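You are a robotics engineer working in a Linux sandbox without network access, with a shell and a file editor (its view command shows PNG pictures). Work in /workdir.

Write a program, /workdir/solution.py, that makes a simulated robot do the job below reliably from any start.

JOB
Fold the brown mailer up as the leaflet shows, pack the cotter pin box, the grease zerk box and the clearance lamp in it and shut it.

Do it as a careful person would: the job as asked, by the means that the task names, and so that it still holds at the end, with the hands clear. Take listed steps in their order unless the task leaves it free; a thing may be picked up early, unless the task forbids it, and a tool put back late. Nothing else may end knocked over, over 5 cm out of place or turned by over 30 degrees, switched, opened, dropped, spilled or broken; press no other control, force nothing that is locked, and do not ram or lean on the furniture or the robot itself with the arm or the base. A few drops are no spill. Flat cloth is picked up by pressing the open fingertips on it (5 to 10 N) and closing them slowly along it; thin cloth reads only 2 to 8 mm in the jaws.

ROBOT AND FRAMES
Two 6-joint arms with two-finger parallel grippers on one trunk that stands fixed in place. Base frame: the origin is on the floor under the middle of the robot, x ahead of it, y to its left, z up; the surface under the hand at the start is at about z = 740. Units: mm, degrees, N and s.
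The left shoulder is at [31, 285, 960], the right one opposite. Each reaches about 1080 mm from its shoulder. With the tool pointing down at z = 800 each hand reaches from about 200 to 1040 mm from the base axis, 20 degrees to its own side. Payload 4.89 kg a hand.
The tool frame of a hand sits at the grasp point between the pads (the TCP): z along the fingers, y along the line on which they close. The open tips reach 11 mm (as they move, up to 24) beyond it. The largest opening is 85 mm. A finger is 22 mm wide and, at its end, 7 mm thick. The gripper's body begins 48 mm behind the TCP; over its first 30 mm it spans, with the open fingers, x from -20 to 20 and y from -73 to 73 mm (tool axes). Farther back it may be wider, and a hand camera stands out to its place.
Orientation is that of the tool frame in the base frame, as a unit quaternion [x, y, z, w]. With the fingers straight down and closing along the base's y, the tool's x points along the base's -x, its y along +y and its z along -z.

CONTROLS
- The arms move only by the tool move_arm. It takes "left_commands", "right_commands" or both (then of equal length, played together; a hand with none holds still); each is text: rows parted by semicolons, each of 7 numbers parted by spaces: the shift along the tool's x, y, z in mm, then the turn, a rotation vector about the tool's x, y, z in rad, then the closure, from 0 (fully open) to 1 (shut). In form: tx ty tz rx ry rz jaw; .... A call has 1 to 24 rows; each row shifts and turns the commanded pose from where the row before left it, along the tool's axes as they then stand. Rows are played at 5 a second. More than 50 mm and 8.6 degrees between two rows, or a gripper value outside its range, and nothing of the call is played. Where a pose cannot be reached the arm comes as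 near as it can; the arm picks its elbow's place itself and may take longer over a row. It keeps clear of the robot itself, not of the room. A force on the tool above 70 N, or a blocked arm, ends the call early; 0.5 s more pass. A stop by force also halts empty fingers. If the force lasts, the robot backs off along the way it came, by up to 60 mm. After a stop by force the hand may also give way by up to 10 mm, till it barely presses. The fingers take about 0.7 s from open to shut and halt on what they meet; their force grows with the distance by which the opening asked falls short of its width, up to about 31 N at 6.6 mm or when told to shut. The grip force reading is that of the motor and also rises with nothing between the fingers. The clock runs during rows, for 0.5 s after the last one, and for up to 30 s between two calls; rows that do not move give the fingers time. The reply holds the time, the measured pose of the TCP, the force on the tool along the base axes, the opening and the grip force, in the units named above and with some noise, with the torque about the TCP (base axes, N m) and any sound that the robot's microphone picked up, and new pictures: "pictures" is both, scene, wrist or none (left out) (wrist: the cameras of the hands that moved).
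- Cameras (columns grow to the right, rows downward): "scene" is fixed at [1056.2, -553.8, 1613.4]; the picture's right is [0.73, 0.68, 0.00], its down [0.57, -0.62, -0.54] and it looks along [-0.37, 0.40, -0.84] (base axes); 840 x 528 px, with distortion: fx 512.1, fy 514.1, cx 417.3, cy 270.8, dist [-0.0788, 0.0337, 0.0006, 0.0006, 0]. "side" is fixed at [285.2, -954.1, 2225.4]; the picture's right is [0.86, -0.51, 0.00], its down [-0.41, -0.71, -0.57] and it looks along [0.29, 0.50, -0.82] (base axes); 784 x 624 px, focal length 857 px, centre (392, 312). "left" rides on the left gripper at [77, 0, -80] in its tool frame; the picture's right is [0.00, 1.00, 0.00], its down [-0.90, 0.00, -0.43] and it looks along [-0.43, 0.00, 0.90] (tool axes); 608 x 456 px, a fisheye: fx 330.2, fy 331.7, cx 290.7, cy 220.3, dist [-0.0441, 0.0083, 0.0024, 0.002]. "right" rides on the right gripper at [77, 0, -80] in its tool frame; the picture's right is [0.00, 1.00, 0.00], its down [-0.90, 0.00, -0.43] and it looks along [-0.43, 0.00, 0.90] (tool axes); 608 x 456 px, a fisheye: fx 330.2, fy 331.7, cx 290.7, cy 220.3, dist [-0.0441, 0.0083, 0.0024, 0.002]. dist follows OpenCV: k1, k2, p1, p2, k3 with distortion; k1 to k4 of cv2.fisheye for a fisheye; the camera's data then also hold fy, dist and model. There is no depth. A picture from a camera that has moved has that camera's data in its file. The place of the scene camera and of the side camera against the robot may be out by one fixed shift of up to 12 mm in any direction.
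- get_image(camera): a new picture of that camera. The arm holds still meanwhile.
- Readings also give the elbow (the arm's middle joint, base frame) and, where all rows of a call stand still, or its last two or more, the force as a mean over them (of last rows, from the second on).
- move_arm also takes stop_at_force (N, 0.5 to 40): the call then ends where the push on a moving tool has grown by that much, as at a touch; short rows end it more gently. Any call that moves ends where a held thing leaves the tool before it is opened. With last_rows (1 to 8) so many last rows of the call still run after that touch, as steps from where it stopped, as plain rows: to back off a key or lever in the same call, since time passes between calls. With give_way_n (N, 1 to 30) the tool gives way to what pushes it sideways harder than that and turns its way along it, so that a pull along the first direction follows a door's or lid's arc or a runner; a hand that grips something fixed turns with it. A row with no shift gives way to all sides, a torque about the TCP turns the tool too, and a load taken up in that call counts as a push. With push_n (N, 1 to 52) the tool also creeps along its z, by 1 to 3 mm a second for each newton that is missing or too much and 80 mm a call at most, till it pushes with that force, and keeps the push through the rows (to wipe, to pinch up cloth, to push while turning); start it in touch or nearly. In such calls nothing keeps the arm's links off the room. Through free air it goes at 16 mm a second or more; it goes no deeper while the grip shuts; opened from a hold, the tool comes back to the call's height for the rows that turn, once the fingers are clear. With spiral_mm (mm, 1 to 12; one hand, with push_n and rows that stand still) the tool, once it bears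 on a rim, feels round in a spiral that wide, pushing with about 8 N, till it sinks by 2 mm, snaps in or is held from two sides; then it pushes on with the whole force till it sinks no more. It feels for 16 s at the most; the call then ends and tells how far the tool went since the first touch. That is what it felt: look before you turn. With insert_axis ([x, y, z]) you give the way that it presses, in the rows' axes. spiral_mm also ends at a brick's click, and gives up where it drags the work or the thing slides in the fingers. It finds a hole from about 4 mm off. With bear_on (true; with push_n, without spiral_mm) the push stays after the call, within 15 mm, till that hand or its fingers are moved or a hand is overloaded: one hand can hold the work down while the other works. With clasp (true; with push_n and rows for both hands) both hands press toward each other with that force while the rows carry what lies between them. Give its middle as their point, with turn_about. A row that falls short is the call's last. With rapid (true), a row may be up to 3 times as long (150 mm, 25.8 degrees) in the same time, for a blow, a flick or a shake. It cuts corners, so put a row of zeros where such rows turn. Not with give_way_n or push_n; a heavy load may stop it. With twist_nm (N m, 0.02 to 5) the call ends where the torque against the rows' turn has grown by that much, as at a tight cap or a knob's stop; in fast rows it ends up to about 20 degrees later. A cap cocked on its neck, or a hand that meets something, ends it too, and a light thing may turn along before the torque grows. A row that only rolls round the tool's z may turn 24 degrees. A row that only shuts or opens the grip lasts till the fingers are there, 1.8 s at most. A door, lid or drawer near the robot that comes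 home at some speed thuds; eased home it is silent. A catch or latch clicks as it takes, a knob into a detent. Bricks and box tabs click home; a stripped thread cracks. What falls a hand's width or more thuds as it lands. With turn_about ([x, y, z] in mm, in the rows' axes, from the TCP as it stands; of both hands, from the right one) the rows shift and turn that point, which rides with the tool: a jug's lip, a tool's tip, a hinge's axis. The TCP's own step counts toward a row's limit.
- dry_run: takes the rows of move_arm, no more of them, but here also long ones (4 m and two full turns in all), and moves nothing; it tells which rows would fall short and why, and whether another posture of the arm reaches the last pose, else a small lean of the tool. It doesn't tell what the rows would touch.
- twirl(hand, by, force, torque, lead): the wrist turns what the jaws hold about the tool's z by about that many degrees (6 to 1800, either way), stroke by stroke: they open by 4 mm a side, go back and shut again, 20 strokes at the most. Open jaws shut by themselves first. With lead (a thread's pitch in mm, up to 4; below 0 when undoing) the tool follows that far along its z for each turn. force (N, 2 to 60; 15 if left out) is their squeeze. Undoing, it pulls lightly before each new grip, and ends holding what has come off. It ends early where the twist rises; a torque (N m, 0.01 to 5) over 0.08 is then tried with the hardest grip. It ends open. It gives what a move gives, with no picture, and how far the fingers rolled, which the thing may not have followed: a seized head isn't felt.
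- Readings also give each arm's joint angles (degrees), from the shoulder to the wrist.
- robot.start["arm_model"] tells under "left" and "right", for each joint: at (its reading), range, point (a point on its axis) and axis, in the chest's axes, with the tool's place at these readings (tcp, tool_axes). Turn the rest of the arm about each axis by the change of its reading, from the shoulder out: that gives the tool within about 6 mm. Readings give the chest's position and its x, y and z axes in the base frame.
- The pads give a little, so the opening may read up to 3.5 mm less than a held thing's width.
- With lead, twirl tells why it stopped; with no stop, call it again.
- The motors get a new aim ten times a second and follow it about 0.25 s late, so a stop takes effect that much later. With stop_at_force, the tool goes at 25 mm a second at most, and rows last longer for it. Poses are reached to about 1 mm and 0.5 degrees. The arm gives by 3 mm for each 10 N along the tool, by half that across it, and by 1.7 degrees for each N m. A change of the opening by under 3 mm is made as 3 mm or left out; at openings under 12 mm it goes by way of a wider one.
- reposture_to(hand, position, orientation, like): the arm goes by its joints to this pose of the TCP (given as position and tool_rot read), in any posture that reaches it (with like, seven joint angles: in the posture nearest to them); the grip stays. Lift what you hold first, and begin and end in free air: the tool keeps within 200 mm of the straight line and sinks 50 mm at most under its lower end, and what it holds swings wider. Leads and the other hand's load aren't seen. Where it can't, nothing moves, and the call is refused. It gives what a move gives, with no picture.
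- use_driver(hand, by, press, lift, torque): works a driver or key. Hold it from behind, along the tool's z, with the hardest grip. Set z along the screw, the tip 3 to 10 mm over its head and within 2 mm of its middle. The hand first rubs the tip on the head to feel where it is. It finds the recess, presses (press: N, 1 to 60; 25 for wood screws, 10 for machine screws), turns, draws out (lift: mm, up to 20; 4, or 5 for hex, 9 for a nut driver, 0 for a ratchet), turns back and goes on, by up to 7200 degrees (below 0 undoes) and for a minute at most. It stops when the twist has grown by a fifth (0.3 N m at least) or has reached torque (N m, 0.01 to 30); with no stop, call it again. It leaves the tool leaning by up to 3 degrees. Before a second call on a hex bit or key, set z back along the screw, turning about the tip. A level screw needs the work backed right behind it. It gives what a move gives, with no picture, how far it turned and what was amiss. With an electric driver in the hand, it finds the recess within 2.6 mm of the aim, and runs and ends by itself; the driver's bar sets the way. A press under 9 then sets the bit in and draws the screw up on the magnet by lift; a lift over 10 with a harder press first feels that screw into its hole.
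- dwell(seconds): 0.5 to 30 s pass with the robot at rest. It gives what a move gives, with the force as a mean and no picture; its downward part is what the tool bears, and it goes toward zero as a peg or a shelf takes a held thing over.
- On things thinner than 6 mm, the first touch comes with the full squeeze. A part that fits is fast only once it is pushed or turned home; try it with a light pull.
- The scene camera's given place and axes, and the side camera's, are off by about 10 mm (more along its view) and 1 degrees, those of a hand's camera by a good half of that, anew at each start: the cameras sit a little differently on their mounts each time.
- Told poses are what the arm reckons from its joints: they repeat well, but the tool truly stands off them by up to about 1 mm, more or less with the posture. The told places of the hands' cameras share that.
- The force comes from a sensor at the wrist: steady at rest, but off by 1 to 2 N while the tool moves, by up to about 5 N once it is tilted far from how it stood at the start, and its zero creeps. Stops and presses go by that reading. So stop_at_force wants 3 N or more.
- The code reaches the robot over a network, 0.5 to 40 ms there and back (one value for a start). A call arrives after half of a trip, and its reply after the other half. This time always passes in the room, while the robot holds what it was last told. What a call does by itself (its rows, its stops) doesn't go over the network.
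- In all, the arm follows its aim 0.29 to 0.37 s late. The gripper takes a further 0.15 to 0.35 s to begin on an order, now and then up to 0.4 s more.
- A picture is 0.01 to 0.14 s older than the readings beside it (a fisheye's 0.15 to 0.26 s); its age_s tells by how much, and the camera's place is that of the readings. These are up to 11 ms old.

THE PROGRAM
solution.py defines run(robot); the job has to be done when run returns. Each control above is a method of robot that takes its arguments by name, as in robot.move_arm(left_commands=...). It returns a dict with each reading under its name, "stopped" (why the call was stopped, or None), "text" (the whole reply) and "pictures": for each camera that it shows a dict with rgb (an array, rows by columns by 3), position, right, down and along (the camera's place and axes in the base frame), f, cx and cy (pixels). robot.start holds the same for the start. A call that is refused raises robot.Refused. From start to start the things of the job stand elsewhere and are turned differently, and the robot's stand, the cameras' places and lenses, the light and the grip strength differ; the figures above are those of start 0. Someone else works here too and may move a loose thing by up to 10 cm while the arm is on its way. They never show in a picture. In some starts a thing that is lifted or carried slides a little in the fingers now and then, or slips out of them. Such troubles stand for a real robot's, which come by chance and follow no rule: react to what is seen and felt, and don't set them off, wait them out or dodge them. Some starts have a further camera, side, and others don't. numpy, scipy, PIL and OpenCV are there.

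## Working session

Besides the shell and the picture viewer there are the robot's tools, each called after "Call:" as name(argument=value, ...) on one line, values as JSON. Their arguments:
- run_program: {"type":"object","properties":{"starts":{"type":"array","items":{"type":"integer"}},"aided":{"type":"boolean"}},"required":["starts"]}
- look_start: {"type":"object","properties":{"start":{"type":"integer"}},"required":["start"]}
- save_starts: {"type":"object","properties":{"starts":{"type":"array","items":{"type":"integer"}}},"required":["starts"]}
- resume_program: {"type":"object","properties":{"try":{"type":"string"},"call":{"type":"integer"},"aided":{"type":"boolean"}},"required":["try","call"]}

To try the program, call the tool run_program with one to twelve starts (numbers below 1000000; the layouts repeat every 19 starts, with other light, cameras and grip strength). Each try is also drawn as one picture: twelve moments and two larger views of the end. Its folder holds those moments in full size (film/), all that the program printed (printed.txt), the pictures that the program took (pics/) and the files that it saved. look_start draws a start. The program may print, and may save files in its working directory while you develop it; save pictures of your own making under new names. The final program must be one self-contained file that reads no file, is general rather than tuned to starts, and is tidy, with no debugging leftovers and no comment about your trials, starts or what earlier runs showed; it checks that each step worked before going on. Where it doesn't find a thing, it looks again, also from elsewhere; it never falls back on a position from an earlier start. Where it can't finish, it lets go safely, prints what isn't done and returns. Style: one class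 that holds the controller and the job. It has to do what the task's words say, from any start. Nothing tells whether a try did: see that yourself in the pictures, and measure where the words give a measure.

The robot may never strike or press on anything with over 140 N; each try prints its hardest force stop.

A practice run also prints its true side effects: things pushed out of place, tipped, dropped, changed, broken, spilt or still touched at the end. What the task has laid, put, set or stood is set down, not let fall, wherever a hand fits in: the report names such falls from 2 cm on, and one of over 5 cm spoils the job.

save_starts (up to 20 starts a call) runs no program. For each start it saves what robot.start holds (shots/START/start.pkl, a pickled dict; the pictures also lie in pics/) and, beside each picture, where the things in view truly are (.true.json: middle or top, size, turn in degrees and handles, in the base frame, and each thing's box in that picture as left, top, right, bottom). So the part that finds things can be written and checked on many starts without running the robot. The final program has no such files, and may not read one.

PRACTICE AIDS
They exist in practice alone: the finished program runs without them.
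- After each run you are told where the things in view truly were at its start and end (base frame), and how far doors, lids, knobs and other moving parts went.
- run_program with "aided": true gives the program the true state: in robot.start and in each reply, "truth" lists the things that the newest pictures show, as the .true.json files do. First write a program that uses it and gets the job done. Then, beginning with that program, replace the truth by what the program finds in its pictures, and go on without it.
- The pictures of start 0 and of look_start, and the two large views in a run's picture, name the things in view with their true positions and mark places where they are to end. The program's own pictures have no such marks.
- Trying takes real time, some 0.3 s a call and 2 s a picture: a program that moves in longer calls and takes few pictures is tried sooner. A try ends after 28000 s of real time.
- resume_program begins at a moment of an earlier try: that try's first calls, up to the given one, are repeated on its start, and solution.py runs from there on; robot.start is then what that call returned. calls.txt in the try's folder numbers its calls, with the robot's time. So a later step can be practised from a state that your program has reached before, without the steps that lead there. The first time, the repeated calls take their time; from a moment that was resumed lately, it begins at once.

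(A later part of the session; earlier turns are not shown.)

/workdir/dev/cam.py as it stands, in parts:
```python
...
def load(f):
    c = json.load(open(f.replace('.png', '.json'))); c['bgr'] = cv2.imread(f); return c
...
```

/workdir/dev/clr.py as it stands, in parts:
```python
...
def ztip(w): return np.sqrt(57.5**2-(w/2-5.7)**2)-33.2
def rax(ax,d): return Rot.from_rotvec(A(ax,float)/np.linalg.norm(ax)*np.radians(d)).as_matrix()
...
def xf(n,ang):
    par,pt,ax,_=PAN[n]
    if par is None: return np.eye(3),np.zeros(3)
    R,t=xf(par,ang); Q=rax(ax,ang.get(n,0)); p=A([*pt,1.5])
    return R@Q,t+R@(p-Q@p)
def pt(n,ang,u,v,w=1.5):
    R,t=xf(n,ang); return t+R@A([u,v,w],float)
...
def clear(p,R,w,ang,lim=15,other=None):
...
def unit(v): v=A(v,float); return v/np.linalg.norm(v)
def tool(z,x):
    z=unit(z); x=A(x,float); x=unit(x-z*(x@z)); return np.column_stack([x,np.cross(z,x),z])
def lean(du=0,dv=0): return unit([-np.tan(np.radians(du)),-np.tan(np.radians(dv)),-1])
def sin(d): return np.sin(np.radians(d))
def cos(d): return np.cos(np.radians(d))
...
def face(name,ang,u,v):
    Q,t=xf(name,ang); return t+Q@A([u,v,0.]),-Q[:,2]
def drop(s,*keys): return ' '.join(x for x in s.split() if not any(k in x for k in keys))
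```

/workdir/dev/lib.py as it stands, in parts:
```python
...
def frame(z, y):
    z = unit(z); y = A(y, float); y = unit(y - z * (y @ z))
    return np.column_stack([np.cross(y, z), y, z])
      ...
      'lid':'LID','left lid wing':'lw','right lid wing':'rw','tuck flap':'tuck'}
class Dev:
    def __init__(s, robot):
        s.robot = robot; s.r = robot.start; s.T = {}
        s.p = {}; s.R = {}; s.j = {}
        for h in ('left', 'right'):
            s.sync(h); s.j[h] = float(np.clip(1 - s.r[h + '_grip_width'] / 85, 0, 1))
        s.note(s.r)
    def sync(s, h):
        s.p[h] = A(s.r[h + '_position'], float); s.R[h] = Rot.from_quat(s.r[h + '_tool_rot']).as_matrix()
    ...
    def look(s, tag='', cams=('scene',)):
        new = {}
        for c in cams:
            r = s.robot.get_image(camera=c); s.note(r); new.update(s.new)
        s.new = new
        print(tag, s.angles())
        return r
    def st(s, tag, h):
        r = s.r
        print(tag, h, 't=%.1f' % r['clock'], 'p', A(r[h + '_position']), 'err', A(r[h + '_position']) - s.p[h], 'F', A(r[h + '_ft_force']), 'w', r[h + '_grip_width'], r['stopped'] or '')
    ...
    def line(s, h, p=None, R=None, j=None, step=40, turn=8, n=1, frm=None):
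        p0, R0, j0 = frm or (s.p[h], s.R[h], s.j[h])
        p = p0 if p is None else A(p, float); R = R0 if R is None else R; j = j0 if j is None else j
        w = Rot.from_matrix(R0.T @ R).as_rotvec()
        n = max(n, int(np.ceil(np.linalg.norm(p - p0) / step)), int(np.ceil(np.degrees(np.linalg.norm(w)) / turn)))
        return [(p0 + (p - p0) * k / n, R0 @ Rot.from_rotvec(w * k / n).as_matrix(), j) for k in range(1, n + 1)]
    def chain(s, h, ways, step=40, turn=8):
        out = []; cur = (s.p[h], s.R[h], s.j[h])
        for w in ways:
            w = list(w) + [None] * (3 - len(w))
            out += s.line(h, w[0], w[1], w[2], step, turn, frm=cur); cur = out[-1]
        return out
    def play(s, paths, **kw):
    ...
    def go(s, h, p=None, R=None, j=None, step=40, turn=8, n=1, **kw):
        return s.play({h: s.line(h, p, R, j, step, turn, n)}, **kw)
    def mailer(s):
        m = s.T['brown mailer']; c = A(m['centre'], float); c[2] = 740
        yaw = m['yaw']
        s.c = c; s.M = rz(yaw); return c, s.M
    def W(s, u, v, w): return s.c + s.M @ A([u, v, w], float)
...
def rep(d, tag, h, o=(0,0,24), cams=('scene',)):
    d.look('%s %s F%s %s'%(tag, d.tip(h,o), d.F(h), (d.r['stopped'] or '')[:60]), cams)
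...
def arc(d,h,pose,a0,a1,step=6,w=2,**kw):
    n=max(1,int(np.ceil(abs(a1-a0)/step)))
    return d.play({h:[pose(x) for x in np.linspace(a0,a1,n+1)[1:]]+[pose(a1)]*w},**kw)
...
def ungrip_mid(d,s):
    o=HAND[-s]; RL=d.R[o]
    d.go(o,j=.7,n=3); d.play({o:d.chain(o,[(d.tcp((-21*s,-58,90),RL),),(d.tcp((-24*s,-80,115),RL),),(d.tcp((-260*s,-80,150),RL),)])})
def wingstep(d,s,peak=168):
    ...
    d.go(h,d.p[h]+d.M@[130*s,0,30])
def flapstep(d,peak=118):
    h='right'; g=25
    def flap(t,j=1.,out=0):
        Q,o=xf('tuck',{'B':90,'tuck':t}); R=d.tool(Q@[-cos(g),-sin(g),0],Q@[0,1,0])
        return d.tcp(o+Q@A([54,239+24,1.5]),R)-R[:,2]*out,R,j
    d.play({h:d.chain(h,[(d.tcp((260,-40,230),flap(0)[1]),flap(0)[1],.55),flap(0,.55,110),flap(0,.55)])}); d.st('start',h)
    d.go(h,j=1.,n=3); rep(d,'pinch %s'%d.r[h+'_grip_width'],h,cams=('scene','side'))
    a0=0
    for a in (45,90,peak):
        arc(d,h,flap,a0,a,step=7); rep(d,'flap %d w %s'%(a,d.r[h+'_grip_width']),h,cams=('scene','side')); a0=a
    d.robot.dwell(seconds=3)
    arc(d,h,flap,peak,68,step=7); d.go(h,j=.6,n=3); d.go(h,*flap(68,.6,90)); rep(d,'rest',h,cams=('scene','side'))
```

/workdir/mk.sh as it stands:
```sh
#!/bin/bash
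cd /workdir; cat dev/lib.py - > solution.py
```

Call:
resume_program(try="027_start12", call=266, aided=true)

```text
start 12: the program ran to its end; ended at 433 s after 85 calls; force stops 0; side effects: none; picture: runs/030_start12/film.png
truly, at the start (base frame, mm): brown mailer middle [646.0, -113.0, 741.0], turned -104.0 degrees; cotter pin box middle [819.0, 194.0, 748.0], turned 29.0 degrees; brown mailer inside top [650.0, -114.0, 743.0], turned -104.0 degrees; grease zerk box middle [777.0, 350.0, 748.0], turned -176.0 degrees; clearance lamp middle [792.0, -350.0, 748.0], turned -95.0 degrees; brown mailer right inner wall middle [596.0, -321.0, 741.0], turned to 0.0 degrees (shut 90.0, open 0.0); brown mailer right wall top middle [605.0, -283.0, 741.0], turned to 0.0 degrees (shut 90.0, open 0.0); brown mailer right front ear middle [529.0, -208.0, 741.0], turned to -0.0 degrees (shut 90.0, open 0.0); brown mailer right outer wall middle [614.0, -244.0, 741.0], turned to -0.0 degrees (shut 90.0, open 0.0); brown mailer right back ear middle [707.0, -251.0, 741.0], turned to 0.0 degrees (shut 90.0, open 0.0); brown mailer front wall middle [556.0, -91.0, 741.0], turned to -0.0 degrees (shut 90.0, open 0.0); brown mailer back wall middle [737.0, -135.0, 741.0], turned to -0.0 degrees (shut 90.0, open 0.0); brown mailer right lid wing middle [798.0, -267.0, 741.0], turned to 0.0 degrees (shut 90.0, open 0.0); brown mailer left inner wall middle [697.0, 95.0, 741.0], turned to 0.0 degrees (shut 90.0, open 0.0); brown mailer lid middle [825.0, -157.0, 741.0], turned to -0.0 degrees (shut 90.0, open 0.0); brown mailer left front ear middle [585.0, 25.0, 741.0], turned to -0.0 degrees (shut 90.0, open 0.0)
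truly, at the end (base frame, mm): brown mailer middle [573.0, -40.0, 741.0], turned -89.0 degrees; cotter pin box middle [819.0, 194.0, 748.0], turned 29.0 degrees; brown mailer inside top [577.0, -40.0, 743.0], turned -89.0 degrees; grease zerk box middle [777.0, 350.0, 748.0], turned -176.0 degrees; clearance lamp middle [792.0, -350.0, 748.0], turned -95.0 degrees; brown mailer left wall top middle [571.0, 55.0, 814.0], turned to 94.2 degrees (shut 90.0, open 0.0); brown mailer left lid wing middle [603.0, 44.0, 870.0], turned to 97.0 degrees (shut 90.0, open 0.0); brown mailer left front ear middle [540.0, 54.0, 777.0], turned to 89.5 degrees (shut 90.0, open 0.0); brown mailer left outer wall middle [571.0, 58.0, 778.0], turned to 89.6 degrees (shut 90.0, open 0.0); brown mailer left inner wall middle [571.0, 51.0, 778.0], turned to 85.2 degrees (shut 90.0, open 0.0); brown mailer left back ear middle [602.0, 56.0, 777.0], turned to 89.6 degrees (shut 90.0, open 0.0); brown mailer front wall middle [516.0, -41.0, 778.0], turned to 90.2 degrees (shut 90.0, open 0.0); brown mailer lid middle [631.0, -39.0, 869.0], turned to -1.2 degrees (shut 90.0, open 0.0); brown mailer tuck flap middle [634.0, -39.0, 957.0], turned to 1.0 degrees (shut 90.0, open 0.0); brown mailer back wall middle [629.0, -39.0, 778.0], turned to 89.4 degrees (shut 90.0, open 0.0); brown mailer right wall top middle [574.0, -135.0, 814.0], turned to 93.2 degrees (shut 90.0, open 0.0)
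truly, parts that move: brown mailer right inner wall turns from 90 (shut) to 0 (open) degrees: 0 at the start, 0 to 86.2 on the way, 86.2 at the end; brown mailer right wall top turns from 90 (shut) to 0 (open) degrees: 0 at the start, 0 to 93.3 on the way, 93.2 at the end; brown mailer right front ear turns from 90 (shut) to 0 (open) degrees: -0 at the start, -0 to -0 on the way, -0 at the end; brown mailer right outer wall turns from 90 (shut) to 0 (open) degrees: -0 at the start, -0 to 89.7 on the way, 89.6 at the end; brown mailer right back ear turns from 90 (shut) to 0 (open) degrees: 0 at the start, 0 to 89.5 on the way, 89.5 at the end; brown mailer front wall turns from 90 (shut) to 0 (open) degrees: -0 at the start, -0 to 91 on the way, 90.2 at the end; brown mailer back wall turns from 90 (shut) to 0 (open) degrees: -0 at the start, -0 to 91.1 on the way, 89.4 at the end; brown mailer right lid wing turns from 90 (shut) to 0 (open) degrees: 0 at the start, 0 to 1.4 on the way, 1.4 at the end
tart right t=394.2 p [ 528.  -320.1  925.7] err [-102.8 -205.3  -32.4] F [ 0.8  0.7 -1.6] w 38.0 
   off right 231.9134214314488
pinch 0.0 [268.9 -38.7 167.3] F[-0.6  1.2 -1.1]  F=90 B=89 lfe=90 lbe=90 lo=90 lt=94 li=85 ro=90 rt=93 ri=86 lw=97 | [573.0, -40.0, 742.0] yaw -89.0 tilt 0
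   off right 218.71906804656382
flap 45 w 0.0 [267.6 -37.5 167.2] F[-0.2  1.2 -1.1]  F=90 B=89 lfe=90 lbe=90 lo=90 lt=94 li=85 ro=90 rt=93 ri=86 lw=97 | [573.0, -40.0, 742.0] yaw -89.0 tilt 0
   off right 212.0508816049693
flap 90 w 0.0 [265.8 -37.3 167.4] F[-0.1  0.9 -1.5]  F=90 B=89 lfe=90 lbe=90 lo=90 lt=94 li=85 ro=90 rt=93 ri=86 lw=97 | [573.0, -40.0, 742.0] yaw -89.0 tilt 0
   off right 212.5805983154224
flap 118 w 0.0 [264.5 -36.5 168.4] F[-0.2  1.3 -1.9]  F=90 B=89 lfe=90 lbe=90 lo=90 lt=94 li=85 ro=90 rt=93 ri=86 lw=97 | [573.0, -40.0, 742.0] yaw -89.0 tilt 0
   off right 231.4864960109233
   off right 231.47295697110613
   off right 211.3269767391247
rest [ 326.2 -101.4  199.3] F[-1.   2.3 -2.6]  F=90 B=89 lfe=90 lbe=90 lo=90 lt=94 li=85 ro=90 rt=93 ri=86 lw=97 | [573.0, -40.0, 742.0] yaw -89.0 tilt 0
   off right 332.8445634432438
start right t=410.1 p [ 442.2 -397.   986.4] err [-232.6 -216.2   99.8] F [ 2.1  1.7 -3.1] w 0.0 
   off right 283.08798840662655
wing 40 [353.6 -64.2 274.3] F[-0.8  1.3 -2.4]  F=90 B=89 lfe=90 lbe=90 lo=90 lt=94 li=85 ro=90 rt=93 ri=86 lw=97 | [573.0, -40.0, 742.0] yaw -89.0 tilt 0
   off right 284.93683259721075
wing 90 [353.4 -33.7 250.3] F[ 0.   1.5 -1.1]  F=90 B=89 lfe=90 lbe=90 lo=90 lt=94 li=85 ro=90 rt=93 ri=86 lw=97 | [573.0, -40.0, 742.0] yaw -89.0 tilt 0
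   off right 296.95120522599336
wing 130 [347.8 -31.7 215.8] F[ 0.5  1.5 -0.5]  F=90 B=89 lfe=90 lbe=90 lo=90 lt=94 li=85 ro=90 rt=93 ri=86 lw=97 | [573.0, -40.0, 742.0] yaw -89.0 tilt 0
   off right 301.75974572392266
wing 150 [341.1 -37.9 199. ] F[ 0.8  1.6 -0.3]  F=90 B=89 lfe=90 lbe=90 lo=90 lt=94 li=85 ro=90 rt=93 ri=86 lw=97 | [573.0, -40.0, 742.0] yaw -89.0 tilt 0
   off right 305.9560814223208
wing 168 [335.3 -45.8 187.7] F[ 1.4  1.9 -0.2]  F=90 B=89 lfe=90 lbe=90 lo=90 lt=94 li=85 ro=90 rt=93 ri=86 lw=97 | [573.0, -40.0, 742.0] yaw -89.0 tilt 0
   off right 280.63609705547293
rest [353.1 -43.1 264.8] F[-0.2  2.  -2.2]  F=90 B=89 lfe=90 lbe=90 lo=90 lt=94 li=85 ro=90 rt=93 ri=86 LID=-1 lw=97 | [573.0, -40.0, 742.0] yaw -89.0 tilt 0
   off right 295.7068386406514
 F=90 B=89 lfe=90 lbe=90 lo=90 lt=94 li=85 rt=93 LID=-1 lw=97 tuck=1 | [573.0, -40.0, 741.0] yaw -89.0 tilt 0
```

```bash
cd /workdir; head -22 runs/030_start12/printed.txt | cut -c1-300; python3 - <<'E'
import pickle,json
s=pickle.load(open('/workdir/shots/12/start.pkl','rb'))
print(s.keys()); print(json.dumps(s['arm_model']['right'])); print(json.dumps(s['arm_model']['left'])); print([k for k in s['arm_model']])
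for k in s:
    if k not in('pictures','arm_model','text','truth'): print(k,s[k])
E
```

```text
 lfe=90 lbe=90 lo=90 lt=94 li=85 ro=90 rt=93 ri=86 LID=1 lw=0 rw=1 | [572.0, -40.0, 741.0] yaw -89.0 tilt 0
grip [ 14.3 -56.2  36.9] F[1.1 0.4 2.5]  F=90 B=89 lfe=90 lbe=90 lo=90 lt=94 li=85 ro=90 rt=93 ri=86 LID=1 | [572.0, -40.0, 742.0] yaw -89.0 tilt 0
start left t=358.1 p [669.9 103.8 886.1] err [ 1.1 -0.5 -0.5] F [ 2.   0.2 -3. ] w 0.0 
wing 40 [-127.5   24.2  132.4] F[-1.4  3.7 -3.7]  F=91 B=91 lfe=90 lbe=90 lo=90 lt=94 li=85 ro=90 rt=93 ri=86 lw=32 | [572.0, -40.0, 743.0] yaw -89.0 tilt 1
wing 90 [-91.9  10.  136. ] F[-0.4  2.1 -3.1]  F=91 B=91 lfe=90 lbe=90 lo=90 lt=94 li=85 ro=90 rt=93 ri=86 lw=90 | [572.0, -41.0, 742.0] yaw -89.0 tilt 1
wing 130 [-60.8  25.9 141.4] F[-0.7  0.6 -1.5]  F=90 B=90 lbe=90 lo=90 lt=94 li=85 ro=90 rt=93 ri=86 LID=-2 lw=133 | [572.0, -41.0, 742.0] yaw -90.0 tilt 0
wing 150 [-48.6  40.  140.5] F[ 0.1  0.4 -1.6]  F=90 lbe=90 lo=90 lt=94 li=85 ro=90 rt=93 ri=86 LID=-4 lw=152 tuck=1 | [573.0, -41.0, 742.0] yaw -90.0 tilt 0
wing 168 [-42.   53.4 137.8] F[ 1.8 -0.2 -1.4]  F=90 lfe=90 lbe=90 lt=94 li=85 ro=90 rt=93 ri=86 LID=-5 lw=168 tuck=1 | [573.0, -41.0, 742.0] yaw -89.0 tilt 0
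rest [-108.4   10.4  132.7] F[ 1.3  1.4 -2.8]  F=90 B=89 lfe=90 lbe=90 lo=90 lt=94 li=85 ro=90 rt=93 ri=86 lw=97 | [572.0, -40.0, 742.0] yaw -89.0 tilt 0
grip [-13.8 -55.7  36.6] F[-0.7 -0.5  1.9]  F=90 B=89 lfe=90 lbe=90 lo=90 lt=94 li=85 ro=90 rt=93 ri=86 lw=97 | [573.0, -40.0, 742.0] yaw -89.0 tilt 0
   off right 65.24846611422271
   off right 231.92715984650292
start right t=394.2 p [ 528.  -320.1  925.7] err [-102.8 -205.3  -32.4] F [ 0.8  0.7 -1.6] w 38.0 
   off right 231.9134214314488
pinch 0.0 [268.9 -38.7 167.3] F[-0.6  1.2 -1.1]  F=90 B=89 lfe=90 lbe=90 lo=90 lt=94 li=85 ro=90 rt=93 ri=86 lw=97 | [573.0, -40.0, 742.0] yaw -89.0 tilt 0
   off right 218.71906804656382
flap 45 w 0.0 [267.6 -37.5 167.2] F[-0.2  1.2 -1.1]  F=90 B=89 lfe=90 lbe=90 lo=90 lt=94 li=85 ro=90 rt=93 ri=86 lw=97 | [573.0, -40.0, 742.0] yaw -89.0 tilt 0
   off right 212.0508816049693
flap 90 w 0.0 [265.8 -37.3 167.4] F[-0.1  0.9 -1.5]  F=90 B=89 lfe=90 lbe=90 lo=90 lt=94 li=85 ro=90 rt=93 ri=86 lw=97 | [573.0, -40.0, 742.0] yaw -89.0 tilt 0
   off right 212.5805983154224
flap 118 w 0.0 [264.5 -36.5 168.4] F[-0.2  1.3 -1.9]  F=90 B=89 lfe=90 lbe=90 lo=90 lt=94 li=85 ro=90 rt=93 ri=86 lw=97 | [573.0, -40.0, 742.0] yaw -89.0 tilt 0
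   off right 231.4864960109233
dict_keys(['stopped', 'text', 'clock', 'left_position', 'left_tool_rot', 'left_ft_force', 'left_torque', 'left_grip_width', 'left_finger_force', 'left_joint angles', 'left_elbow', 'right_position', 'right_tool_rot', 'right_ft_force', 'right_torque', 'right_grip_width', 'right_finger_force', 'right_joint angles', 'right_elbow', 'chest position', 'chest axes', 'pictures', 'arm_model'])
{"at": [-0.42, 3.58, 0.0, 110.98, 114.54, 90.03, -0.38], "range": [[-170.0, 170.0], [-95.0, 112.0], [0.0, 0.0], [2.0, 164.0], [-66.0, 273.0], [-170.0, 170.0], [-175.0, 175.0]], "point": [[60.0, -420.0, 0.0], [61.0, -282.0, 0.0], [61.0, -282.0, 0.0], [86.6, -413.2, 424.2], [443.1, -415.8, 261.2], [444.0, -288.8, 261.2], [544.0, -289.6, 161.2]], "axis": [[0.0, 0.0, 1.0], [0.0073, 1.0, 0.0], [0.0, 0.0, 0.0], [0.0073, 1.0, 0.0], [-0.0073, -1.0, 0.0], [-1.0, 0.0073, 0.0003], [-0.0004, -0.0005, -1.0]], "slides": [false, false, false, false, false, false, false], "tcp": [543.9, -289.6, 19.1], "tool_axes": [[-1.0, 0.0006, 0.0004], [0.0006, 1.0, -0.0005], [-0.0004, -0.0005, -1.0]]}
{"at": [3.03, 4.73, 0.0, 95.33, 100.09, 89.97, 3.03], "range": [[-170.0, 170.0], [-95.0, 112.0], [0.0, 0.0], [2.0, 164.0], [-66.0, 273.0], [-170.0, 170.0], [-175.0, 175.0]], "point": [[60.0, 420.0, 0.0], [52.7, 282.2, 0.0], [52.7, 282.2, 0.0], [94.6, 411.2, 423.6], [480.1, 390.8, 355.1], [473.4, 264.0, 355.1], [573.3, 258.6, 255.2]], "axis": [[0.0, 0.0, -1.0], [0.0528, 0.9986, 0.0], [0.0, 0.0, 0.0], [0.0528, 0.9986, 0.0], [-0.0528, -0.9986, 0.0], [0.9986, -0.0528, 0.0005], [-0.0005, 0.0006, 1.0]], "slides": [false, false, false, false, false, false, false], "tcp": [573.3, 258.5, 113.1], "tool_axes": [[-1.0, 0.0, -0.0005], [0.0, 1.0, -0.0006], [0.0005, -0.0006, -1.0]]}
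['left', 'right']
stopped None
clock 0.0
left_position [573.1, 258.5, 1073.0]
left_tool_rot [0.0, 1.0, 0.0, 0.0]
left_ft_force [0.0, 0.0, 0.0]
left_torque [0.0, 0.0, 0.0]
left_grip_width 85.1
left_finger_force 0.0
left_joint angles [3.0, 4.7, 0.0, 95.3, 100.1, 90.0, 3.0]
left_elbow [95.0, 411.0, 1383.9]
right_position [543.9, -289.6, 979.1]
right_tool_rot [0.0, 1.0, 0.0, 0.0]
right_ft_force [0.0, 0.0, 0.0]
right_torque [0.0, 0.0, 0.0]
right_grip_width 85.1
right_finger_force 0.0
right_joint angles [-0.4, 3.6, 0.0, 111.0, 114.5, 90.0, -0.4]
right_elbow [87.0, -412.8, 1384.0]
chest position [0.1, -0.1, 959.9]
chest axes [[1.0, 0.0, 0.0], [0.0, 1.0, 0.0], [0.0, 0.0, 1.0]]
```

View /workdir/runs/030_start12/film.png

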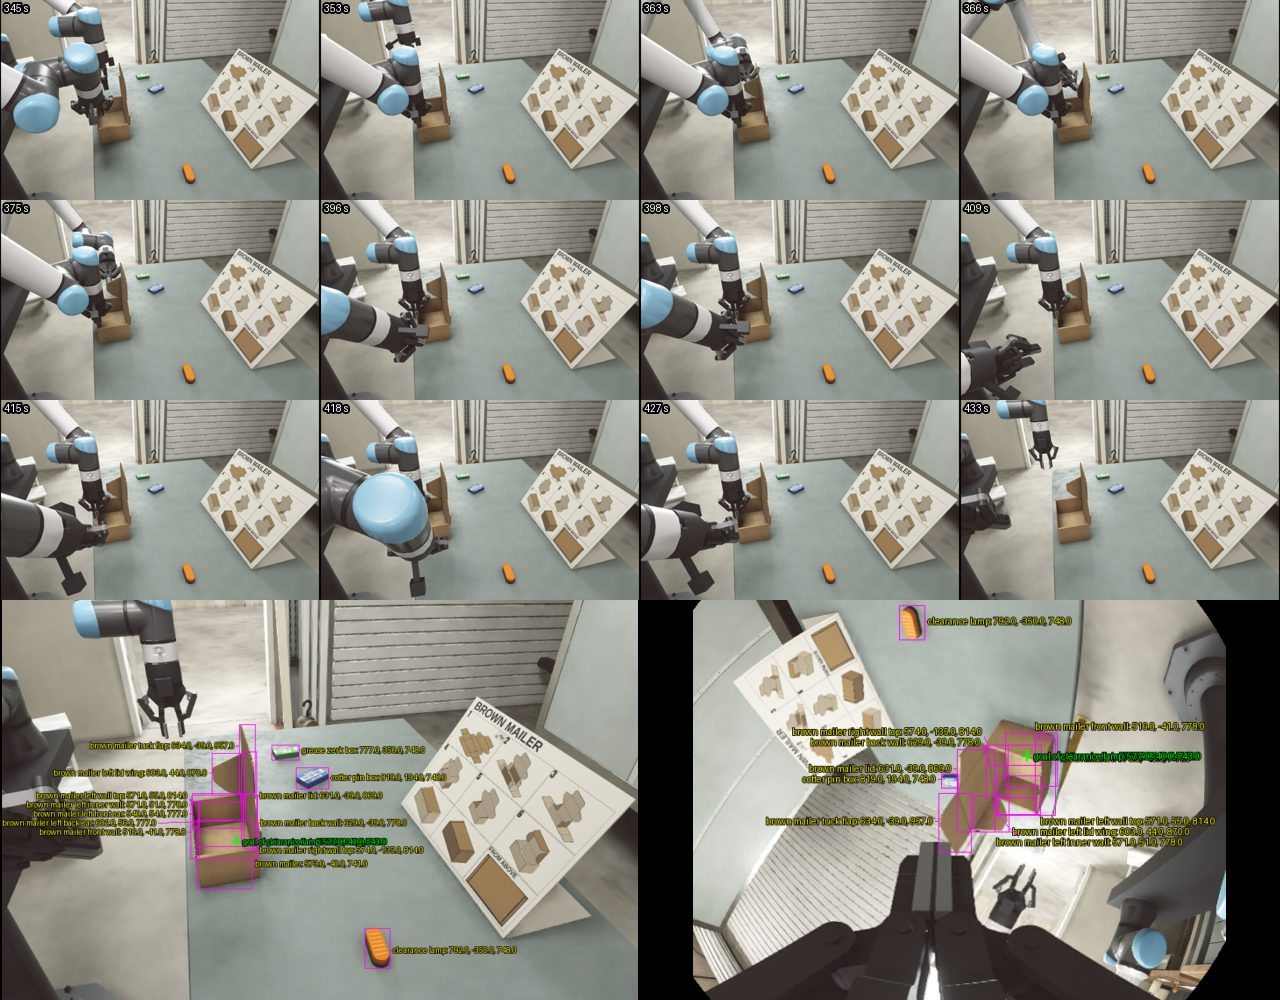

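```bash
cd /workdir/dev; cat > arm.py <<'E'
import numpy as np, pickle
from scipy.spatial.transform import Rotation as Rot
A=np.array
S=pickle.load(open('/workdir/shots/12/start.pkl','rb'))
class Arm:
    def __init__(s,h,st=S):
        m=st['arm_model'][h]; k=[0,1,3,4,5,6]; s.h=h
        s.at=A(m['at'])[k]; s.rng=A(m['range'])[k]; s.pt=A(m['point'])[k]+A(st['chest position']); s.ax=A(m['axis'])[k]; s.ax/=np.linalg.norm(s.ax,axis=1)[:,None]
        s.tcp=A(m['tcp'])+A(st['chest position']); s.R=A(m['tool_axes']).T; s.q=s.at.copy()
    def fk(s,q):
        R=np.eye(3); t=np.zeros(3); P=[]; X=[]
        for i in range(6):
            P.append(R@s.pt[i]+t); X.append(R@s.ax[i])
            Q=Rot.from_rotvec(s.ax[i]*np.radians(q[i]-s.at[i])).as_matrix()
            t=t+R@(s.pt[i]-Q@s.pt[i]); R=R@Q
        return R@s.tcp+t,R@s.R,A(P),A(X)
    def ik(s,p,R,q=None):
        q=(s.q if q is None else q).copy()
        for it in range(60):
            a,Q,P,X=s.fk(q); e=np.r_[(p-a)/200,Rot.from_matrix(R@Q.T).as_rotvec()]
            if np.linalg.norm(e)<1e-3: break
            J=np.vstack([np.cross(X,a-P).T/200,X.T]); dq=np.degrees(J.T@np.linalg.solve(J@J.T+1e-4*np.eye(6),e))
            q+=dq/max(1,abs(dq).max()/8)
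        s.q=q; s.P=P; return q,np.linalg.norm(e)
    def to(s,p,R):
        a,Q,_,_=s.fk(s.q); w=Rot.from_matrix(Q.T@R).as_rotvec(); n=int(max(np.linalg.norm(p-a)/30,np.degrees(np.linalg.norm(w))/5))+1; out=[]
        for k in range(1,n+1): out.append(s.ik(a+(p-a)*k/n,Q@Rot.from_rotvec(w*k/n).as_matrix())[0])
        return A(out)
E
cat > t2.py <<'E'
from clr import *
from arm import Arm
np.set_printoptions(precision=0,suppress=True,linewidth=200)
M=rax([0,0,1],-90); c=A([573,-40,740.])
def show(a,tag,p,R):
    Q=a.to(c+M@p,M@R); print(tag,Q[-1],'min',Q.min(0),'max',Q.max(0),'wrist',a.P[3],a.P[4],a.P[5])
base=dict(F=90,B=90)
def flap(t,g=25):
    ang=dict(base,tuck=t,lw=92); Q,o=xf('tuck',ang)
    R=Q@tool([-cos(g),-sin(g),0],[0,1,0])
    return o+Q@A([52,239+20,1.5])-R[:,2]*24,R
a=Arm('right')
show(a,'park',A([260,-80,174]),tool(lean(8,0),[1,0,0]))
show(a,'pre',A([280,-40,240]),flap(0)[1])
for t in (0,30,60,90,120): show(a,t,*flap(t))
E
python3 t2.py; python3 - <<'E'
import json
print(json.load(open('/workdir/runs/030_start12/pics/'+sorted(__import__('os').listdir('/workdir/runs/030_start12/pics'))[-2])))
E
```

```text
park [ -6.   0. 125. 125.  82. -96.] min [ -6.   0. 112. 116.  82. -96.] max [ -1.   3. 125. 125.  90.  -5.] wrist [ 379. -449. 1155.] [ 394. -323. 1155.] [ 493. -320. 1055.]
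pre [ -30.   11.  114.   77.   38. -324.] min [ -33.   -7.  114.   77.   32. -324.] max [  -7.   11.  145.  156.   82. -101.] wrist [ 410. -615. 1156.] [ 474. -505. 1156.] [ 533. -449. 1040.]
0 [  -5.   25.  109.  124.   25. -281.] min [ -27.   11.  109.   82.   25. -320.] max [  -5.   25.  114.  124.   36. -281.] wrist [ 521. -452. 1074.] [ 531. -325. 1074.] [ 629. -243. 1014.]
30 [  -5.   27.  121.  167.   23. -282.] min [  -5.   24.  111.  130.   23. -282.] max [  -5.   27.  121.  167.   25. -281.] wrist [ 457. -451. 1006.] [ 469. -324. 1006.] [ 584. -243. 1002.]
60 [  -6.   40.  124.  215.   20. -279.] min [  -6.   28.  122.  174.   20. -282.] max [  -6.   40.  125.  215.   22. -279.] wrist [ 440. -453.  911.] [ 453. -327.  911.] [ 551. -243.  969.]
90 [  -6.   54.  114.  258.   19. -270.] min [  -6.   42.  114.  223.   19. -278.] max [  -6.   54.  123.  258.   20. -270.] wrist [ 483. -459.  824.] [ 497. -333.  824.] [ 539. -243.  924.]
120 [  -6.   63.   98.  290.   20. -261.] min [  -6.   56.   98.  264.   19. -268.] max [  -6.   63.  111.  290.   20. -261.] wrist [ 563. -466.  779.] [ 576. -340.  779.] [ 551. -243.  879.]
{'position': [422.6, -568.9, 1129.2], 'right': [-0.8286, 0.204, -0.5214], 'down': [-0.3623, 0.5145, 0.7772], 'along': [0.4268, 0.8328, -0.3524], 'f': 330.2, 'cx': 290.7, 'cy': 220.3, 'fy': 331.7, 'dist': [-0.0441, 0.0083, 0.0024, 0.002], 'model': 'fisheye', 'age_s': 0.219}
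```

```bash
cd /workdir/dev; cat >> arm.py <<'E'
def seg(a,b,n=8): return a+(b-a)*np.linspace(0,1,n)[:,None]
def spheres(a):
    """rough envelope of the arm behind the gripper: (centres, radii)"""
    tcp,R,P,X=a.fk(a.q); y=X[3]*np.sign((P[4]-P[3])@X[3])
    fl=tcp-R[:,2]*142
    parts=[(seg(P[2],P[3]),42),(seg(P[3]-y*30,P[4]),42),(seg(P[4]+(P[4]-P[5])*.55,P[5]),42),(seg(P[5]-R[:,2]*55,fl),42),(seg(P[1],P[2]+y*130),58)]
    return np.vstack([p for p,r in parts]),np.concatenate([[r]*len(p) for p,r in parts])
def gap(a,b):
    (P,r),(Q,s)=spheres(a),spheres(b)
    return (np.linalg.norm(P[:,None]-Q,axis=-1)-r[:,None]-s).min()
def low(a):
    P,r=spheres(a); return (P[:,2]-r).min()-740
E
cat > t2.py <<'E'
from clr import *
from arm import *
I=np.interp
np.set_printoptions(precision=0,suppress=True,linewidth=200)
M=rax([0,0,1],-90)
base=dict(F=90,B=90,**{n+k:90 for n in 'rl' for k in ('fe','be','o','t','i')})
def holder(s,ln=8,u=14):
    R=tool(lean(-ln*s,0),[-s,0,0]); return A([-u*s,-56.5,36])-R[:,2]*24,R,3
def flap(t,g,xs):
    ang=dict(base,tuck=t,LID=I(t,[0,70],[0,-15]),lw=92); Q,o=xf('tuck',ang)
    R=Q@tool([-cos(g),-sin(g),0],[xs,0,0])
    return o+Q@A([42,239+22,1.5])-R[:,2]*24,R,ang
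def fork(l,t,b,w=62,u=10):
    a=-b*cos(t)+np.sqrt(w*w-(b*sin(t))**2)
    ang=dict(base,LID=l,tuck=t,lw=92,rw=92)
    PA=face('LID',ang,u,239-a)[0]; PB=face('tuck',ang,u,239+b)[0]
    y=unit(PB-PA); x=A([1.,0,0]); z=np.cross(x,y); 
    R=np.column_stack([x,y,z]); return (PA+PB)/2-z*ztip(w),R,ang
for cx in (560,650):
  c=A([cx,-20,740.])
  def show(a,tag,p,R):
    Q=a.to(c+M@p,M@R); print(tag,Q[-1],'gap %.0f low %.0f'%(gap(a,b),low(a)),end=' ')
  b=Arm('left'); p,R,_=holder(1); b.to(c+M@p,M@R)
  for g,xs in ((50,1),(50,-1)):
    a=Arm('right'); print(cx,g,xs)
    for t in (0,40,70,90,105,115):
        p,R,ang=flap(t,g,xs); show(a,t,p,R); print(drop(clear(p,R,3,ang,15,holder(1)),':tuck'))
  a=Arm('right')
  for q in ((0,60,45),(15,87,48),(44,104,50),(54,114,50),(60,110,44)):
    p,R,ang=fork(*q); show(a,q,p,R); print(clear(p,R,62,ang,12))
E
python3 t2.py
```

```text
560 50 1
0 [  5.  20. 104. 128.  50. -83.] gap 153 low 162 f+:LID=13 f-:LID=13
40 [  7.  20. 121. 176.  54. -83.] gap 124 low 162 f-:LID=13 f+:LID=13
70 [  7.  30. 127. 215.  56. -85.] gap 110 low 160 f+:LID=13 f-:LID=13 HANDS=52
90 [  8.  44. 126. 246.  58. -88.] gap 103 low 57 f+:LID=13 f-:LID=13 HANDS=39
105 [  8.  54. 120. 264.  58. -90.] gap 103 low -17 f+:LID=11 f-:LID=13 HANDS=34
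115 [  8.  60. 115. 274.  58. -92.] gap 107 low -61 f+:LID=8 f-:LID=13 HANDS=33
560 50 -1
0 [  5.  20. 104. 128.  50.  97.] gap 153 low 162 f+:LID=13 f-:LID=13
40 [  7.  20. 121. 176.  54.  97.] gap 124 low 162 f+:LID=13 f-:LID=13 HANDS=38
70 [  7.  30. 127. 215.  56.  95.] gap 110 low 160 f-:LID=13 f+:LID=13 HANDS=25
90 [  8.  44. 126. 246.  58.  92.] gap 103 low 57 HANDS=8 f-:LID=13 f+:LID=13
105 [  8.  54. 120. 264.  58.  90.] gap 103 low -17 HANDS=1 f-:LID=11 f+:LID=13
115 [  8.  60. 115. 274.  58.  88.] gap 107 low -61 HANDS=1 f-:LID=8 f+:LID=13
(0, 60, 45) [ 19.  61.  30.  41.  76. -78.] gap 144 low 162 f-:LID=-0 f+:tuck=-0
(15, 87, 48) [ 22.  37.  72.  86.  81. -70.] gap 68 low 162 f-:LID=-1 f+:tuck=-1
(44, 104, 50) [ 27.  25. 103. 133.  93. -63.] gap -20 low 162 f+:tuck=-1 f-:LID=-1
(54, 114, 50) [ 29.  26. 108. 144.  96. -62.] gap -29 low 162 f+:tuck=-1 f-:LID=-1 k+:tuck=10 k+:LID=10
(60, 110, 44) [ 29.  26. 109. 145.  96. -62.] gap -30 low 162 f+:tuck=-1 f-:LID=-1 f+:F=9
650 50 1
0 [  5.  30.  88. 122.  50. -84.] gap 153 low 162 f+:LID=13 f-:LID=13
40 [  6.  28. 107. 170.  53. -84.] gap 124 low 162 f-:LID=13 f+:LID=13
70 [  6.  36. 113. 207.  55. -86.] gap 110 low 161 f+:LID=13 f-:LID=13 HANDS=52
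90 [  7.  47. 112. 235.  56. -88.] gap 103 low 57 f+:LID=13 f-:LID=13 HANDS=39
105 [  7.  56. 107. 253.  57. -90.] gap 103 low -17 f+:LID=11 f-:LID=13 HANDS=34
115 [  7.  62. 101. 263.  56. -91.] gap 107 low -61 f+:LID=8 f-:LID=13 HANDS=33
650 50 -1
0 [  5.  30.  88. 122.  50.  96.] gap 153 low 162 f+:LID=13 f-:LID=13
40 [  5.  28. 107. 170.  53.  96.] gap 124 low 162 f+:LID=13 f-:LID=13 HANDS=38
70 [  6.  36. 113. 207.  55.  94.] gap 110 low 161 f-:LID=13 f+:LID=13 HANDS=25
90 [  7.  47. 112. 235.  56.  92.] gap 103 low 57 HANDS=8 f-:LID=13 f+:LID=13
105 [  7.  56. 107. 253.  57.  90.] gap 103 low -17 HANDS=1 f-:LID=11 f+:LID=13
115 [  7.  62. 101. 263.  56.  89.] gap 107 low -61 HANDS=1 f-:LID=8 f+:LID=13
(0, 60, 45) [ 17.  74.   4.  29.  77. -79.] gap 104 low 162 f-:LID=-0 f+:tuck=-0
(15, 87, 48) [ 19.  49.  51.  76.  82. -72.] gap 68 low 162 f-:LID=-1 f+:tuck=-1
(44, 104, 50) [ 24.  33.  90. 128.  92. -66.] gap -20 low 162 f+:tuck=-1 f-:LID=-1
(54, 114, 50) [ 25.  33.  95. 139.  95. -66.] gap -29 low 162 f+:tuck=-1 f-:LID=-1 k+:tuck=10 k+:LID=10
(60, 110, 44) [ 25.  33.  96. 140.  95. -65.] gap -30 low 162 f+:tuck=-1 f-:LID=-1 f+:F=9
```

```bash
cd /workdir; python3 - <<'E'
s=open('dev/lib.py').read()
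old=s[s.index("        w = Rot.from_matrix(R0.T @ R).as_rotvec()\n        n = max(n"):s.index("    def chain(")]
new='''        a0, a1 = wrist(R0), wrist(R)
        n = max(n, int(np.ceil(np.linalg.norm(p - p0) / step)))
        while True:
            Q = Rot.from_euler('YXZ', a0 + np.linspace(0, 1, n + 1)[:, None] * (a1 - a0), degrees=True)
            if np.degrees((Q[:-1].inv() * Q[1:]).magnitude()).max() <= turn + 1e-6: break
            n += 1
        return [(p0 + (p - p0) * k / n, Q[k].as_matrix() @ HOME, j) for k in range(1, n + 1)]
'''
s=s.replace(old,new).replace("class Dev:","HOME=np.diag([-1.,1,-1])\ndef wrist(R): return Rot.from_matrix(R@HOME).as_euler('YXZ',degrees=True)\nclass Dev:")
old=s[s.index("def flapstep("):]
new='''def flapstep(d,peak=105):
    h='right'; g=55
    def flap(t,j=1.,out=0):
        Q,o=xf('tuck',{'B':90,'tuck':t,'LID':I(t,[0,70],[0,-15])}); R=d.tool(Q@[-cos(g),-sin(g),0],Q@[1,0,0])
        return d.tcp(o+Q@A([42,239+22,1.5]),R)-R[:,2]*out,R,j
    d.play({h:d.chain(h,[(d.tcp((240,-20,260),flap(0)[1]),flap(0)[1],.55),flap(0,.55,90),flap(0,.55)])}); d.st('start',h)
    d.go(h,j=1.,n=3); rep(d,'pinch %s'%d.r[h+'_grip_width'],h,cams=('scene','side'))
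    a0=0
    for a in (45,90,peak):
        arc(d,h,flap,a0,a,step=7); rep(d,'flap %d w %s'%(a,d.r[h+'_grip_width']),h,cams=('scene','side')); a0=a
    d.robot.dwell(seconds=3)
    arc(d,h,flap,peak,55,step=7); d.go(h,j=.55,n=3); d.go(h,*flap(55,.55,100)); rep(d,'rest',h,cams=('scene','side'))
'''
s=s.replace(old,new)
open('dev/lib.py','w').write(s)
s=open('dev/arm.py').read()
old=s[s.index("    fl=tcp"):s.index("    return np.vstack([p for")]
new='''    fl=tcp-R[:,2]*142; w=tcp-R[:,2]*242
    parts=[(seg(P[2],P[3]),42),(seg(P[3]-y*45,P[4]),42),(seg(P[4]+(P[4]-w)*.2,w),42),(seg(w-R[:,2]*20,fl),42),(seg(P[1],P[2]+y*130),58)]
'''
open('dev/arm.py','w').write(s.replace(old,new))
E
python3 -c "
import sys; sys.path.insert(0,'dev')
from lib import *
print(wrist(HOME), wrist(frame(lean(0,30),[0,1,0])), wrist(np.column_stack([[0,0,1],np.cross([0,1,0],[0,0,1]),[0,1,0]])@rax([0,1,0],20)))"
cd dev; python3 t2.py | head -7; grep -n "" ../runs/030_start12/calls.txt | sed -n '295,312p' | cut -d: -f2 | tr '\n' ';'
```

```text
[0. 0. 0.] [  0. -30.   0.] [180.  70.  90.]
560 50 1
0 [  5.  20. 104. 128.  50. -83.] gap 148 low 162 f+:LID=13 f-:LID=13
40 [  7.  20. 121. 176.  54. -83.] gap 122 low 162 f-:LID=13 f+:LID=13
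70 [  7.  30. 127. 215.  56. -85.] gap 110 low 162 f+:LID=13 f-:LID=13 HANDS=52
90 [  8.  44. 126. 246.  58. -88.] gap 103 low 80 f+:LID=13 f-:LID=13 HANDS=39
105 [  8.  54. 120. 264.  58. -90.] gap 103 low 18 f+:LID=11 f-:LID=13 HANDS=34
115 [  8.  60. 115. 274.  58. -92.] gap 107 low -19 f+:LID=8 f-:LID=13 HANDS=33
295 374.6 s get_image;296 376.1 s move_arm;297 377.8 s move_arm;298 380.3 s move_arm;299 385.8 s move_arm;300 387.9 s move_arm;301 389.3 s move_arm;302 390.4 s move_arm;303 390.4 s get_image;304 393.3 s move_arm;305 394.2 s move_arm;306 396.1 s move_arm;307 396.1 s get_image;308 396.2 s get_image;309 397.1 s move_arm;310 397.1 s get_image;311 397.1 s get_image;312 398.1 s move_arm;
```

```bash
cd /workdir; cat >> dev/lib.py <<'E'
def forkpose(d,l,t,b,w=62,u=0,a=None,back=27):
    an={'B':90,'LID':l,'tuck':t}
    if a is None:
        a=-b*cos(t)+np.sqrt(w*w-(b*sin(t))**2)
        PA=face('LID',an,u,239-a)[0]; PB=face('tuck',an,u,239+b)[0]; y=unit(PB-PA)
        if y[2]>sin(back): y=A([0,-cos(back),sin(back)]); PA=PB-y*w
    else:
        PA=face('LID',an,u,239-a)[0]; y=A([0,-cos(b),sin(b)]); PB=PA+y*w
    z=np.cross([1.,0,0],y); R=d.tool(z,[1,0,0])
    return d.W(*((PA+PB)/2-z*ztip(w))),R,1-w/85
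def closestep(d):
    h='right'; cams=('scene','side')
    K=A([(0,50,45),(3,68,45),(8,80,46),(15,87,48),(30,90,50),(44,104,50),(50,112,50),(54,114,50),(60,110,44)],float)
    f=lambda k:forkpose(d,*[I(k,range(len(K)),K[:,i]) for i in range(3)])
    p,R,j=f(0)
    d.play({h:d.chain(h,[(d.tcp((200,20,280),R),R,j),(p+[0,0,45],),(p,)])}); rep(d,'start',h,cams=cams)
    for k in range(len(K)-1):
        arc(d,h,f,k,k+1,step=.34,w=0); rep(d,str(K[k+1]),h,cams=cams)
    y=d.M.T@d.R[h][:,1]; b0=np.degrees(np.arcsin(y[2]))
    G=A([(60,b0,60),(66,0,50),(72,15,38),(80,15,28),(86,15,25),(90,15,25),(92,15,25)])
    g=lambda k:forkpose(d,I(k,range(len(G)),G[:,0]),90,I(k,range(len(G)),G[:,1]),a=I(k,range(len(G)),G[:,2]))
    for k in range(len(G)-1):
        arc(d,h,g,k,k+1,step=.26,w=0); rep(d,str(G[k+1]),h,cams=cams)
    d.go(h,d.p[h]+[0,0,90]); rep(d,'end',h,cams=('scene','side',h))
E
./mk.sh <<'E'
def run(robot):
    d = Dev(robot); d.look('',('scene','side')); d.mailer(); d.j['left']=1.
    flapstep(d); wingstep(d,1,164); ungrip_mid(d,1); d.look('',('scene','side','left','right')); d.mailer()
    closestep(d)
E
```

```text
(no output)
```

Call:
resume_program(try="030_start12", call=303, aided=true)

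```text
start 12: the program ran to its end; ended at 473 s after 100 calls; force stops 0; side effects: none; picture: runs/031_start12/film.png
truly, at the start (base frame, mm): brown mailer middle [646.0, -113.0, 741.0], turned -104.0 degrees; cotter pin box middle [819.0, 194.0, 748.0], turned 29.0 degrees; brown mailer inside top [650.0, -114.0, 743.0], turned -104.0 degrees; grease zerk box middle [777.0, 350.0, 748.0], turned -176.0 degrees; clearance lamp middle [792.0, -350.0, 748.0], turned -95.0 degrees; brown mailer right inner wall middle [596.0, -321.0, 741.0], turned to 0.0 degrees (shut 90.0, open 0.0); brown mailer right wall top middle [605.0, -283.0, 741.0], turned to 0.0 degrees (shut 90.0, open 0.0); brown mailer right front ear middle [529.0, -208.0, 741.0], turned to -0.0 degrees (shut 90.0, open 0.0); brown mailer right outer wall middle [614.0, -244.0, 741.0], turned to -0.0 degrees (shut 90.0, open 0.0); brown mailer right back ear middle [707.0, -251.0, 741.0], turned to 0.0 degrees (shut 90.0, open 0.0); brown mailer front wall middle [556.0, -91.0, 741.0], turned to -0.0 degrees (shut 90.0, open 0.0); brown mailer back wall middle [737.0, -135.0, 741.0], turned to -0.0 degrees (shut 90.0, open 0.0); brown mailer right lid wing middle [798.0, -267.0, 741.0], turned to 0.0 degrees (shut 90.0, open 0.0); brown mailer left inner wall middle [697.0, 95.0, 741.0], turned to 0.0 degrees (shut 90.0, open 0.0); brown mailer lid middle [825.0, -157.0, 741.0], turned to -0.0 degrees (shut 90.0, open 0.0); brown mailer left front ear middle [585.0, 25.0, 741.0], turned to -0.0 degrees (shut 90.0, open 0.0)
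truly, at the end (base frame, mm): brown mailer middle [543.0, -41.0, 741.0], turned -89.0 degrees; cotter pin box middle [819.0, 194.0, 748.0], turned 29.0 degrees; grease zerk box middle [777.0, 350.0, 748.0], turned -176.0 degrees; clearance lamp middle [792.0, -350.0, 748.0], turned -95.0 degrees; brown mailer tuck flap middle [479.0, -42.0, 875.0], turned to 50.6 degrees (shut 90.0, open 0.0); brown mailer lid middle [555.0, -40.0, 848.0], turned to 50.9 degrees (shut 90.0, open 0.0); brown mailer left lid wing middle [537.0, 43.0, 827.0], turned to 97.0 degrees (shut 90.0, open 0.0); brown mailer right lid wing middle [540.0, -125.0, 827.0], turned to 95.9 degrees (shut 90.0, open 0.0); brown mailer left wall top middle [541.0, 54.0, 814.0], turned to 94.2 degrees (shut 90.0, open 0.0); brown mailer right wall top middle [545.0, -136.0, 814.0], turned to 93.1 degrees (shut 90.0, open 0.0); brown mailer front wall middle [487.0, -42.0, 778.0], turned to 90.6 degrees (shut 90.0, open 0.0); brown mailer back wall middle [599.0, -40.0, 778.0], turned to 91.0 degrees (shut 90.0, open 0.0); brown mailer left inner wall middle [541.0, 51.0, 778.0], turned to 85.3 degrees (shut 90.0, open 0.0); brown mailer right inner wall middle [545.0, -132.0, 778.0], turned to 86.3 degrees (shut 90.0, open 0.0); brown mailer left outer wall middle [541.0, 58.0, 778.0], turned to 89.7 degrees (shut 90.0, open 0.0); brown mailer right outer wall middle [545.0, -139.0, 778.0], turned to 89.6 degrees (shut 90.0, open 0.0)
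truly, parts that move: brown mailer right inner wall turns from 90 (shut) to 0 (open) degrees: 0 at the start, 0 to 86.3 on the way, 86.3 at the end; brown mailer right wall top turns from 90 (shut) to 0 (open) degrees: 0 at the start, 0 to 93.3 on the way, 93.1 at the end; brown mailer right front ear turns from 90 (shut) to 0 (open) degrees: -0 at the start, -0 to -0 on the way, -0 at the end; brown mailer right outer wall turns from 90 (shut) to 0 (open) degrees: -0 at the start, -0 to 89.7 on the way, 89.6 at the end; brown mailer right back ear turns from 90 (shut) to 0 (open) degrees: 0 at the start, 0 to 0 on the way, 0 at the end; brown mailer front wall turns from 90 (shut) to 0 (open) degrees: -0 at the start, -0 to 91 on the way, 90.6 at the end; brown mailer back wall turns from 90 (shut) to 0 (open) degrees: -0 at the start, -0 to 91.1 on the way, 91 at the end; brown mailer right lid wing turns from 90 (shut) to 0 (open) degrees: 0 at the start, 0 to 165.2 on the way, 95.9 at the end
 li=85 ro=90 rt=93 ri=86 LID=0 lw=97 rw=96 tuck=53 | [573.0, -40.0, 741.0] yaw -89.0 tilt 0
[ 3. 68. 45.] [  0.   33.4 180.8] F[1.3 1.1 1.9]  F=90 B=90 lo=90 lt=94 li=85 rt=93 ri=86 LID=3 lw=97 rw=96 tuck=68 | [573.0, -40.0, 741.0] yaw -89.0 tilt 0
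[ 8. 80. 46.] [  0.2  19.9 166.8] F[2.  0.9 1.7]  F=90 B=91 lo=90 lt=94 li=85 rt=93 ri=86 LID=7 lw=97 rw=96 tuck=79 | [573.0, -40.0, 741.0] yaw -89.0 tilt 0
[15. 87. 48.] [  0.2   7.2 153.2] F[2.  1.8 2.1]  F=90 B=91 lo=90 lt=94 li=85 rt=93 ri=86 LID=14 lw=97 rw=96 tuck=87 | [573.0, -40.0, 742.0] yaw -89.0 tilt 0
[30. 90. 50.] [ -0.5 -11.7 136.2] F[0.7 1.2 2.4]  F=90 B=91 lo=90 lt=94 li=85 rt=93 ri=86 LID=28 lw=97 rw=96 tuck=91 | [572.0, -40.0, 741.0] yaw -89.0 tilt 0
[ 44. 104.  50.] [ -0.2 -15.3 109.8] F[ 0.3 -0.5  2.6]  F=90 B=91 lfe=90 lt=94 li=85 rt=93 ri=86 LID=43 lw=97 rw=96 tuck=102 | [575.0, -40.0, 741.0] yaw -89.0 tilt 0
[ 50. 112.  50.] [  0.2 -11.7  99. ] F[ 0.8 -1.   3.5]  F=90 B=91 lfe=90 lt=94 li=85 rt=93 ri=86 LID=52 lw=97 rw=96 tuck=102 | [582.0, -40.0, 741.0] yaw -89.0 tilt 0
[ 54. 114.  50.] [  0.3 -11.7  93.4] F[ 0.9 -1.3  4.3]  F=90 B=91 lfe=90 lt=94 li=85 rt=93 ri=86 LID=57 lw=97 rw=96 tuck=100 | [584.0, -40.0, 741.0] yaw -89.0 tilt 0
[ 60. 110.  44.] [  0.1 -14.4  88.8] F[1.4 0.6 3. ]  F=90 B=91 lfe=90 lt=94 li=85 rt=93 ri=86 LID=62 lw=97 rw=96 tuck=95 | [585.0, -40.0, 741.0] yaw -89.0 tilt 0
[66.  0. 50.] [  0.1 -27.8  94.8] F[0.4 0.9 1.1]  F=90 B=91 lfe=90 lt=94 li=85 rt=93 ri=86 LID=64 lw=97 rw=96 tuck=75 | [576.0, -40.0, 741.0] yaw -89.0 tilt 0
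[72. 15. 38.] [  0.1 -42.4 101.2] F[0.9 1.6 1.9]  F=90 B=91 lfe=90 lt=94 li=85 rt=93 ri=86 LID=66 lw=97 rw=96 tuck=59 | [563.0, -40.0, 741.0] yaw -89.0 tilt 0
[80. 15. 28.] [ -0.3 -54.9  93.1] F[2.2 1.6 2.4]  F=90 B=91 lfe=90 lt=94 li=85 rt=93 ri=86 LID=75 lw=97 rw=96 tuck=59 | [554.0, -40.0, 741.0] yaw -89.0 tilt 0
[86. 15. 25.] [  0.  -59.   84.7] F[2.  1.6 2.8]  F=90 B=91 lfe=90 lt=94 li=85 rt=93 ri=86 LID=83 lw=97 rw=96 tuck=59 | [551.0, -40.0, 741.0] yaw -89.0 tilt 0
[90. 15. 25.] [ -0.1 -57.8  81. ] F[2.  2.7 6.6]  F=90 B=91 lfe=90 lt=94 li=85 rt=93 ri=86 LID=86 lw=97 rw=96 tuck=53 | [551.0, -40.0, 741.0] yaw -89.0 tilt 0
[92. 15. 25.] [  0.  -57.8  77.4] F[1.1 3.3 6. ]  F=90 B=91 lfe=90 lt=94 li=85 rt=93 ri=86 LID=86 lw=97 rw=96 tuck=51 | [546.0, -41.0, 741.0] yaw -89.0 tilt 0
end [  0.1 -60.  165.2] F[ 1.4  0.2 -0.7]  F=91 B=91 lfe=90 lo=90 lt=94 li=85 ro=90 rt=93 ri=86 LID=51 lw=97 rw=96 tuck=51 | [543.0, -41.0, 741.0] yaw -89.0 tilt 0
```

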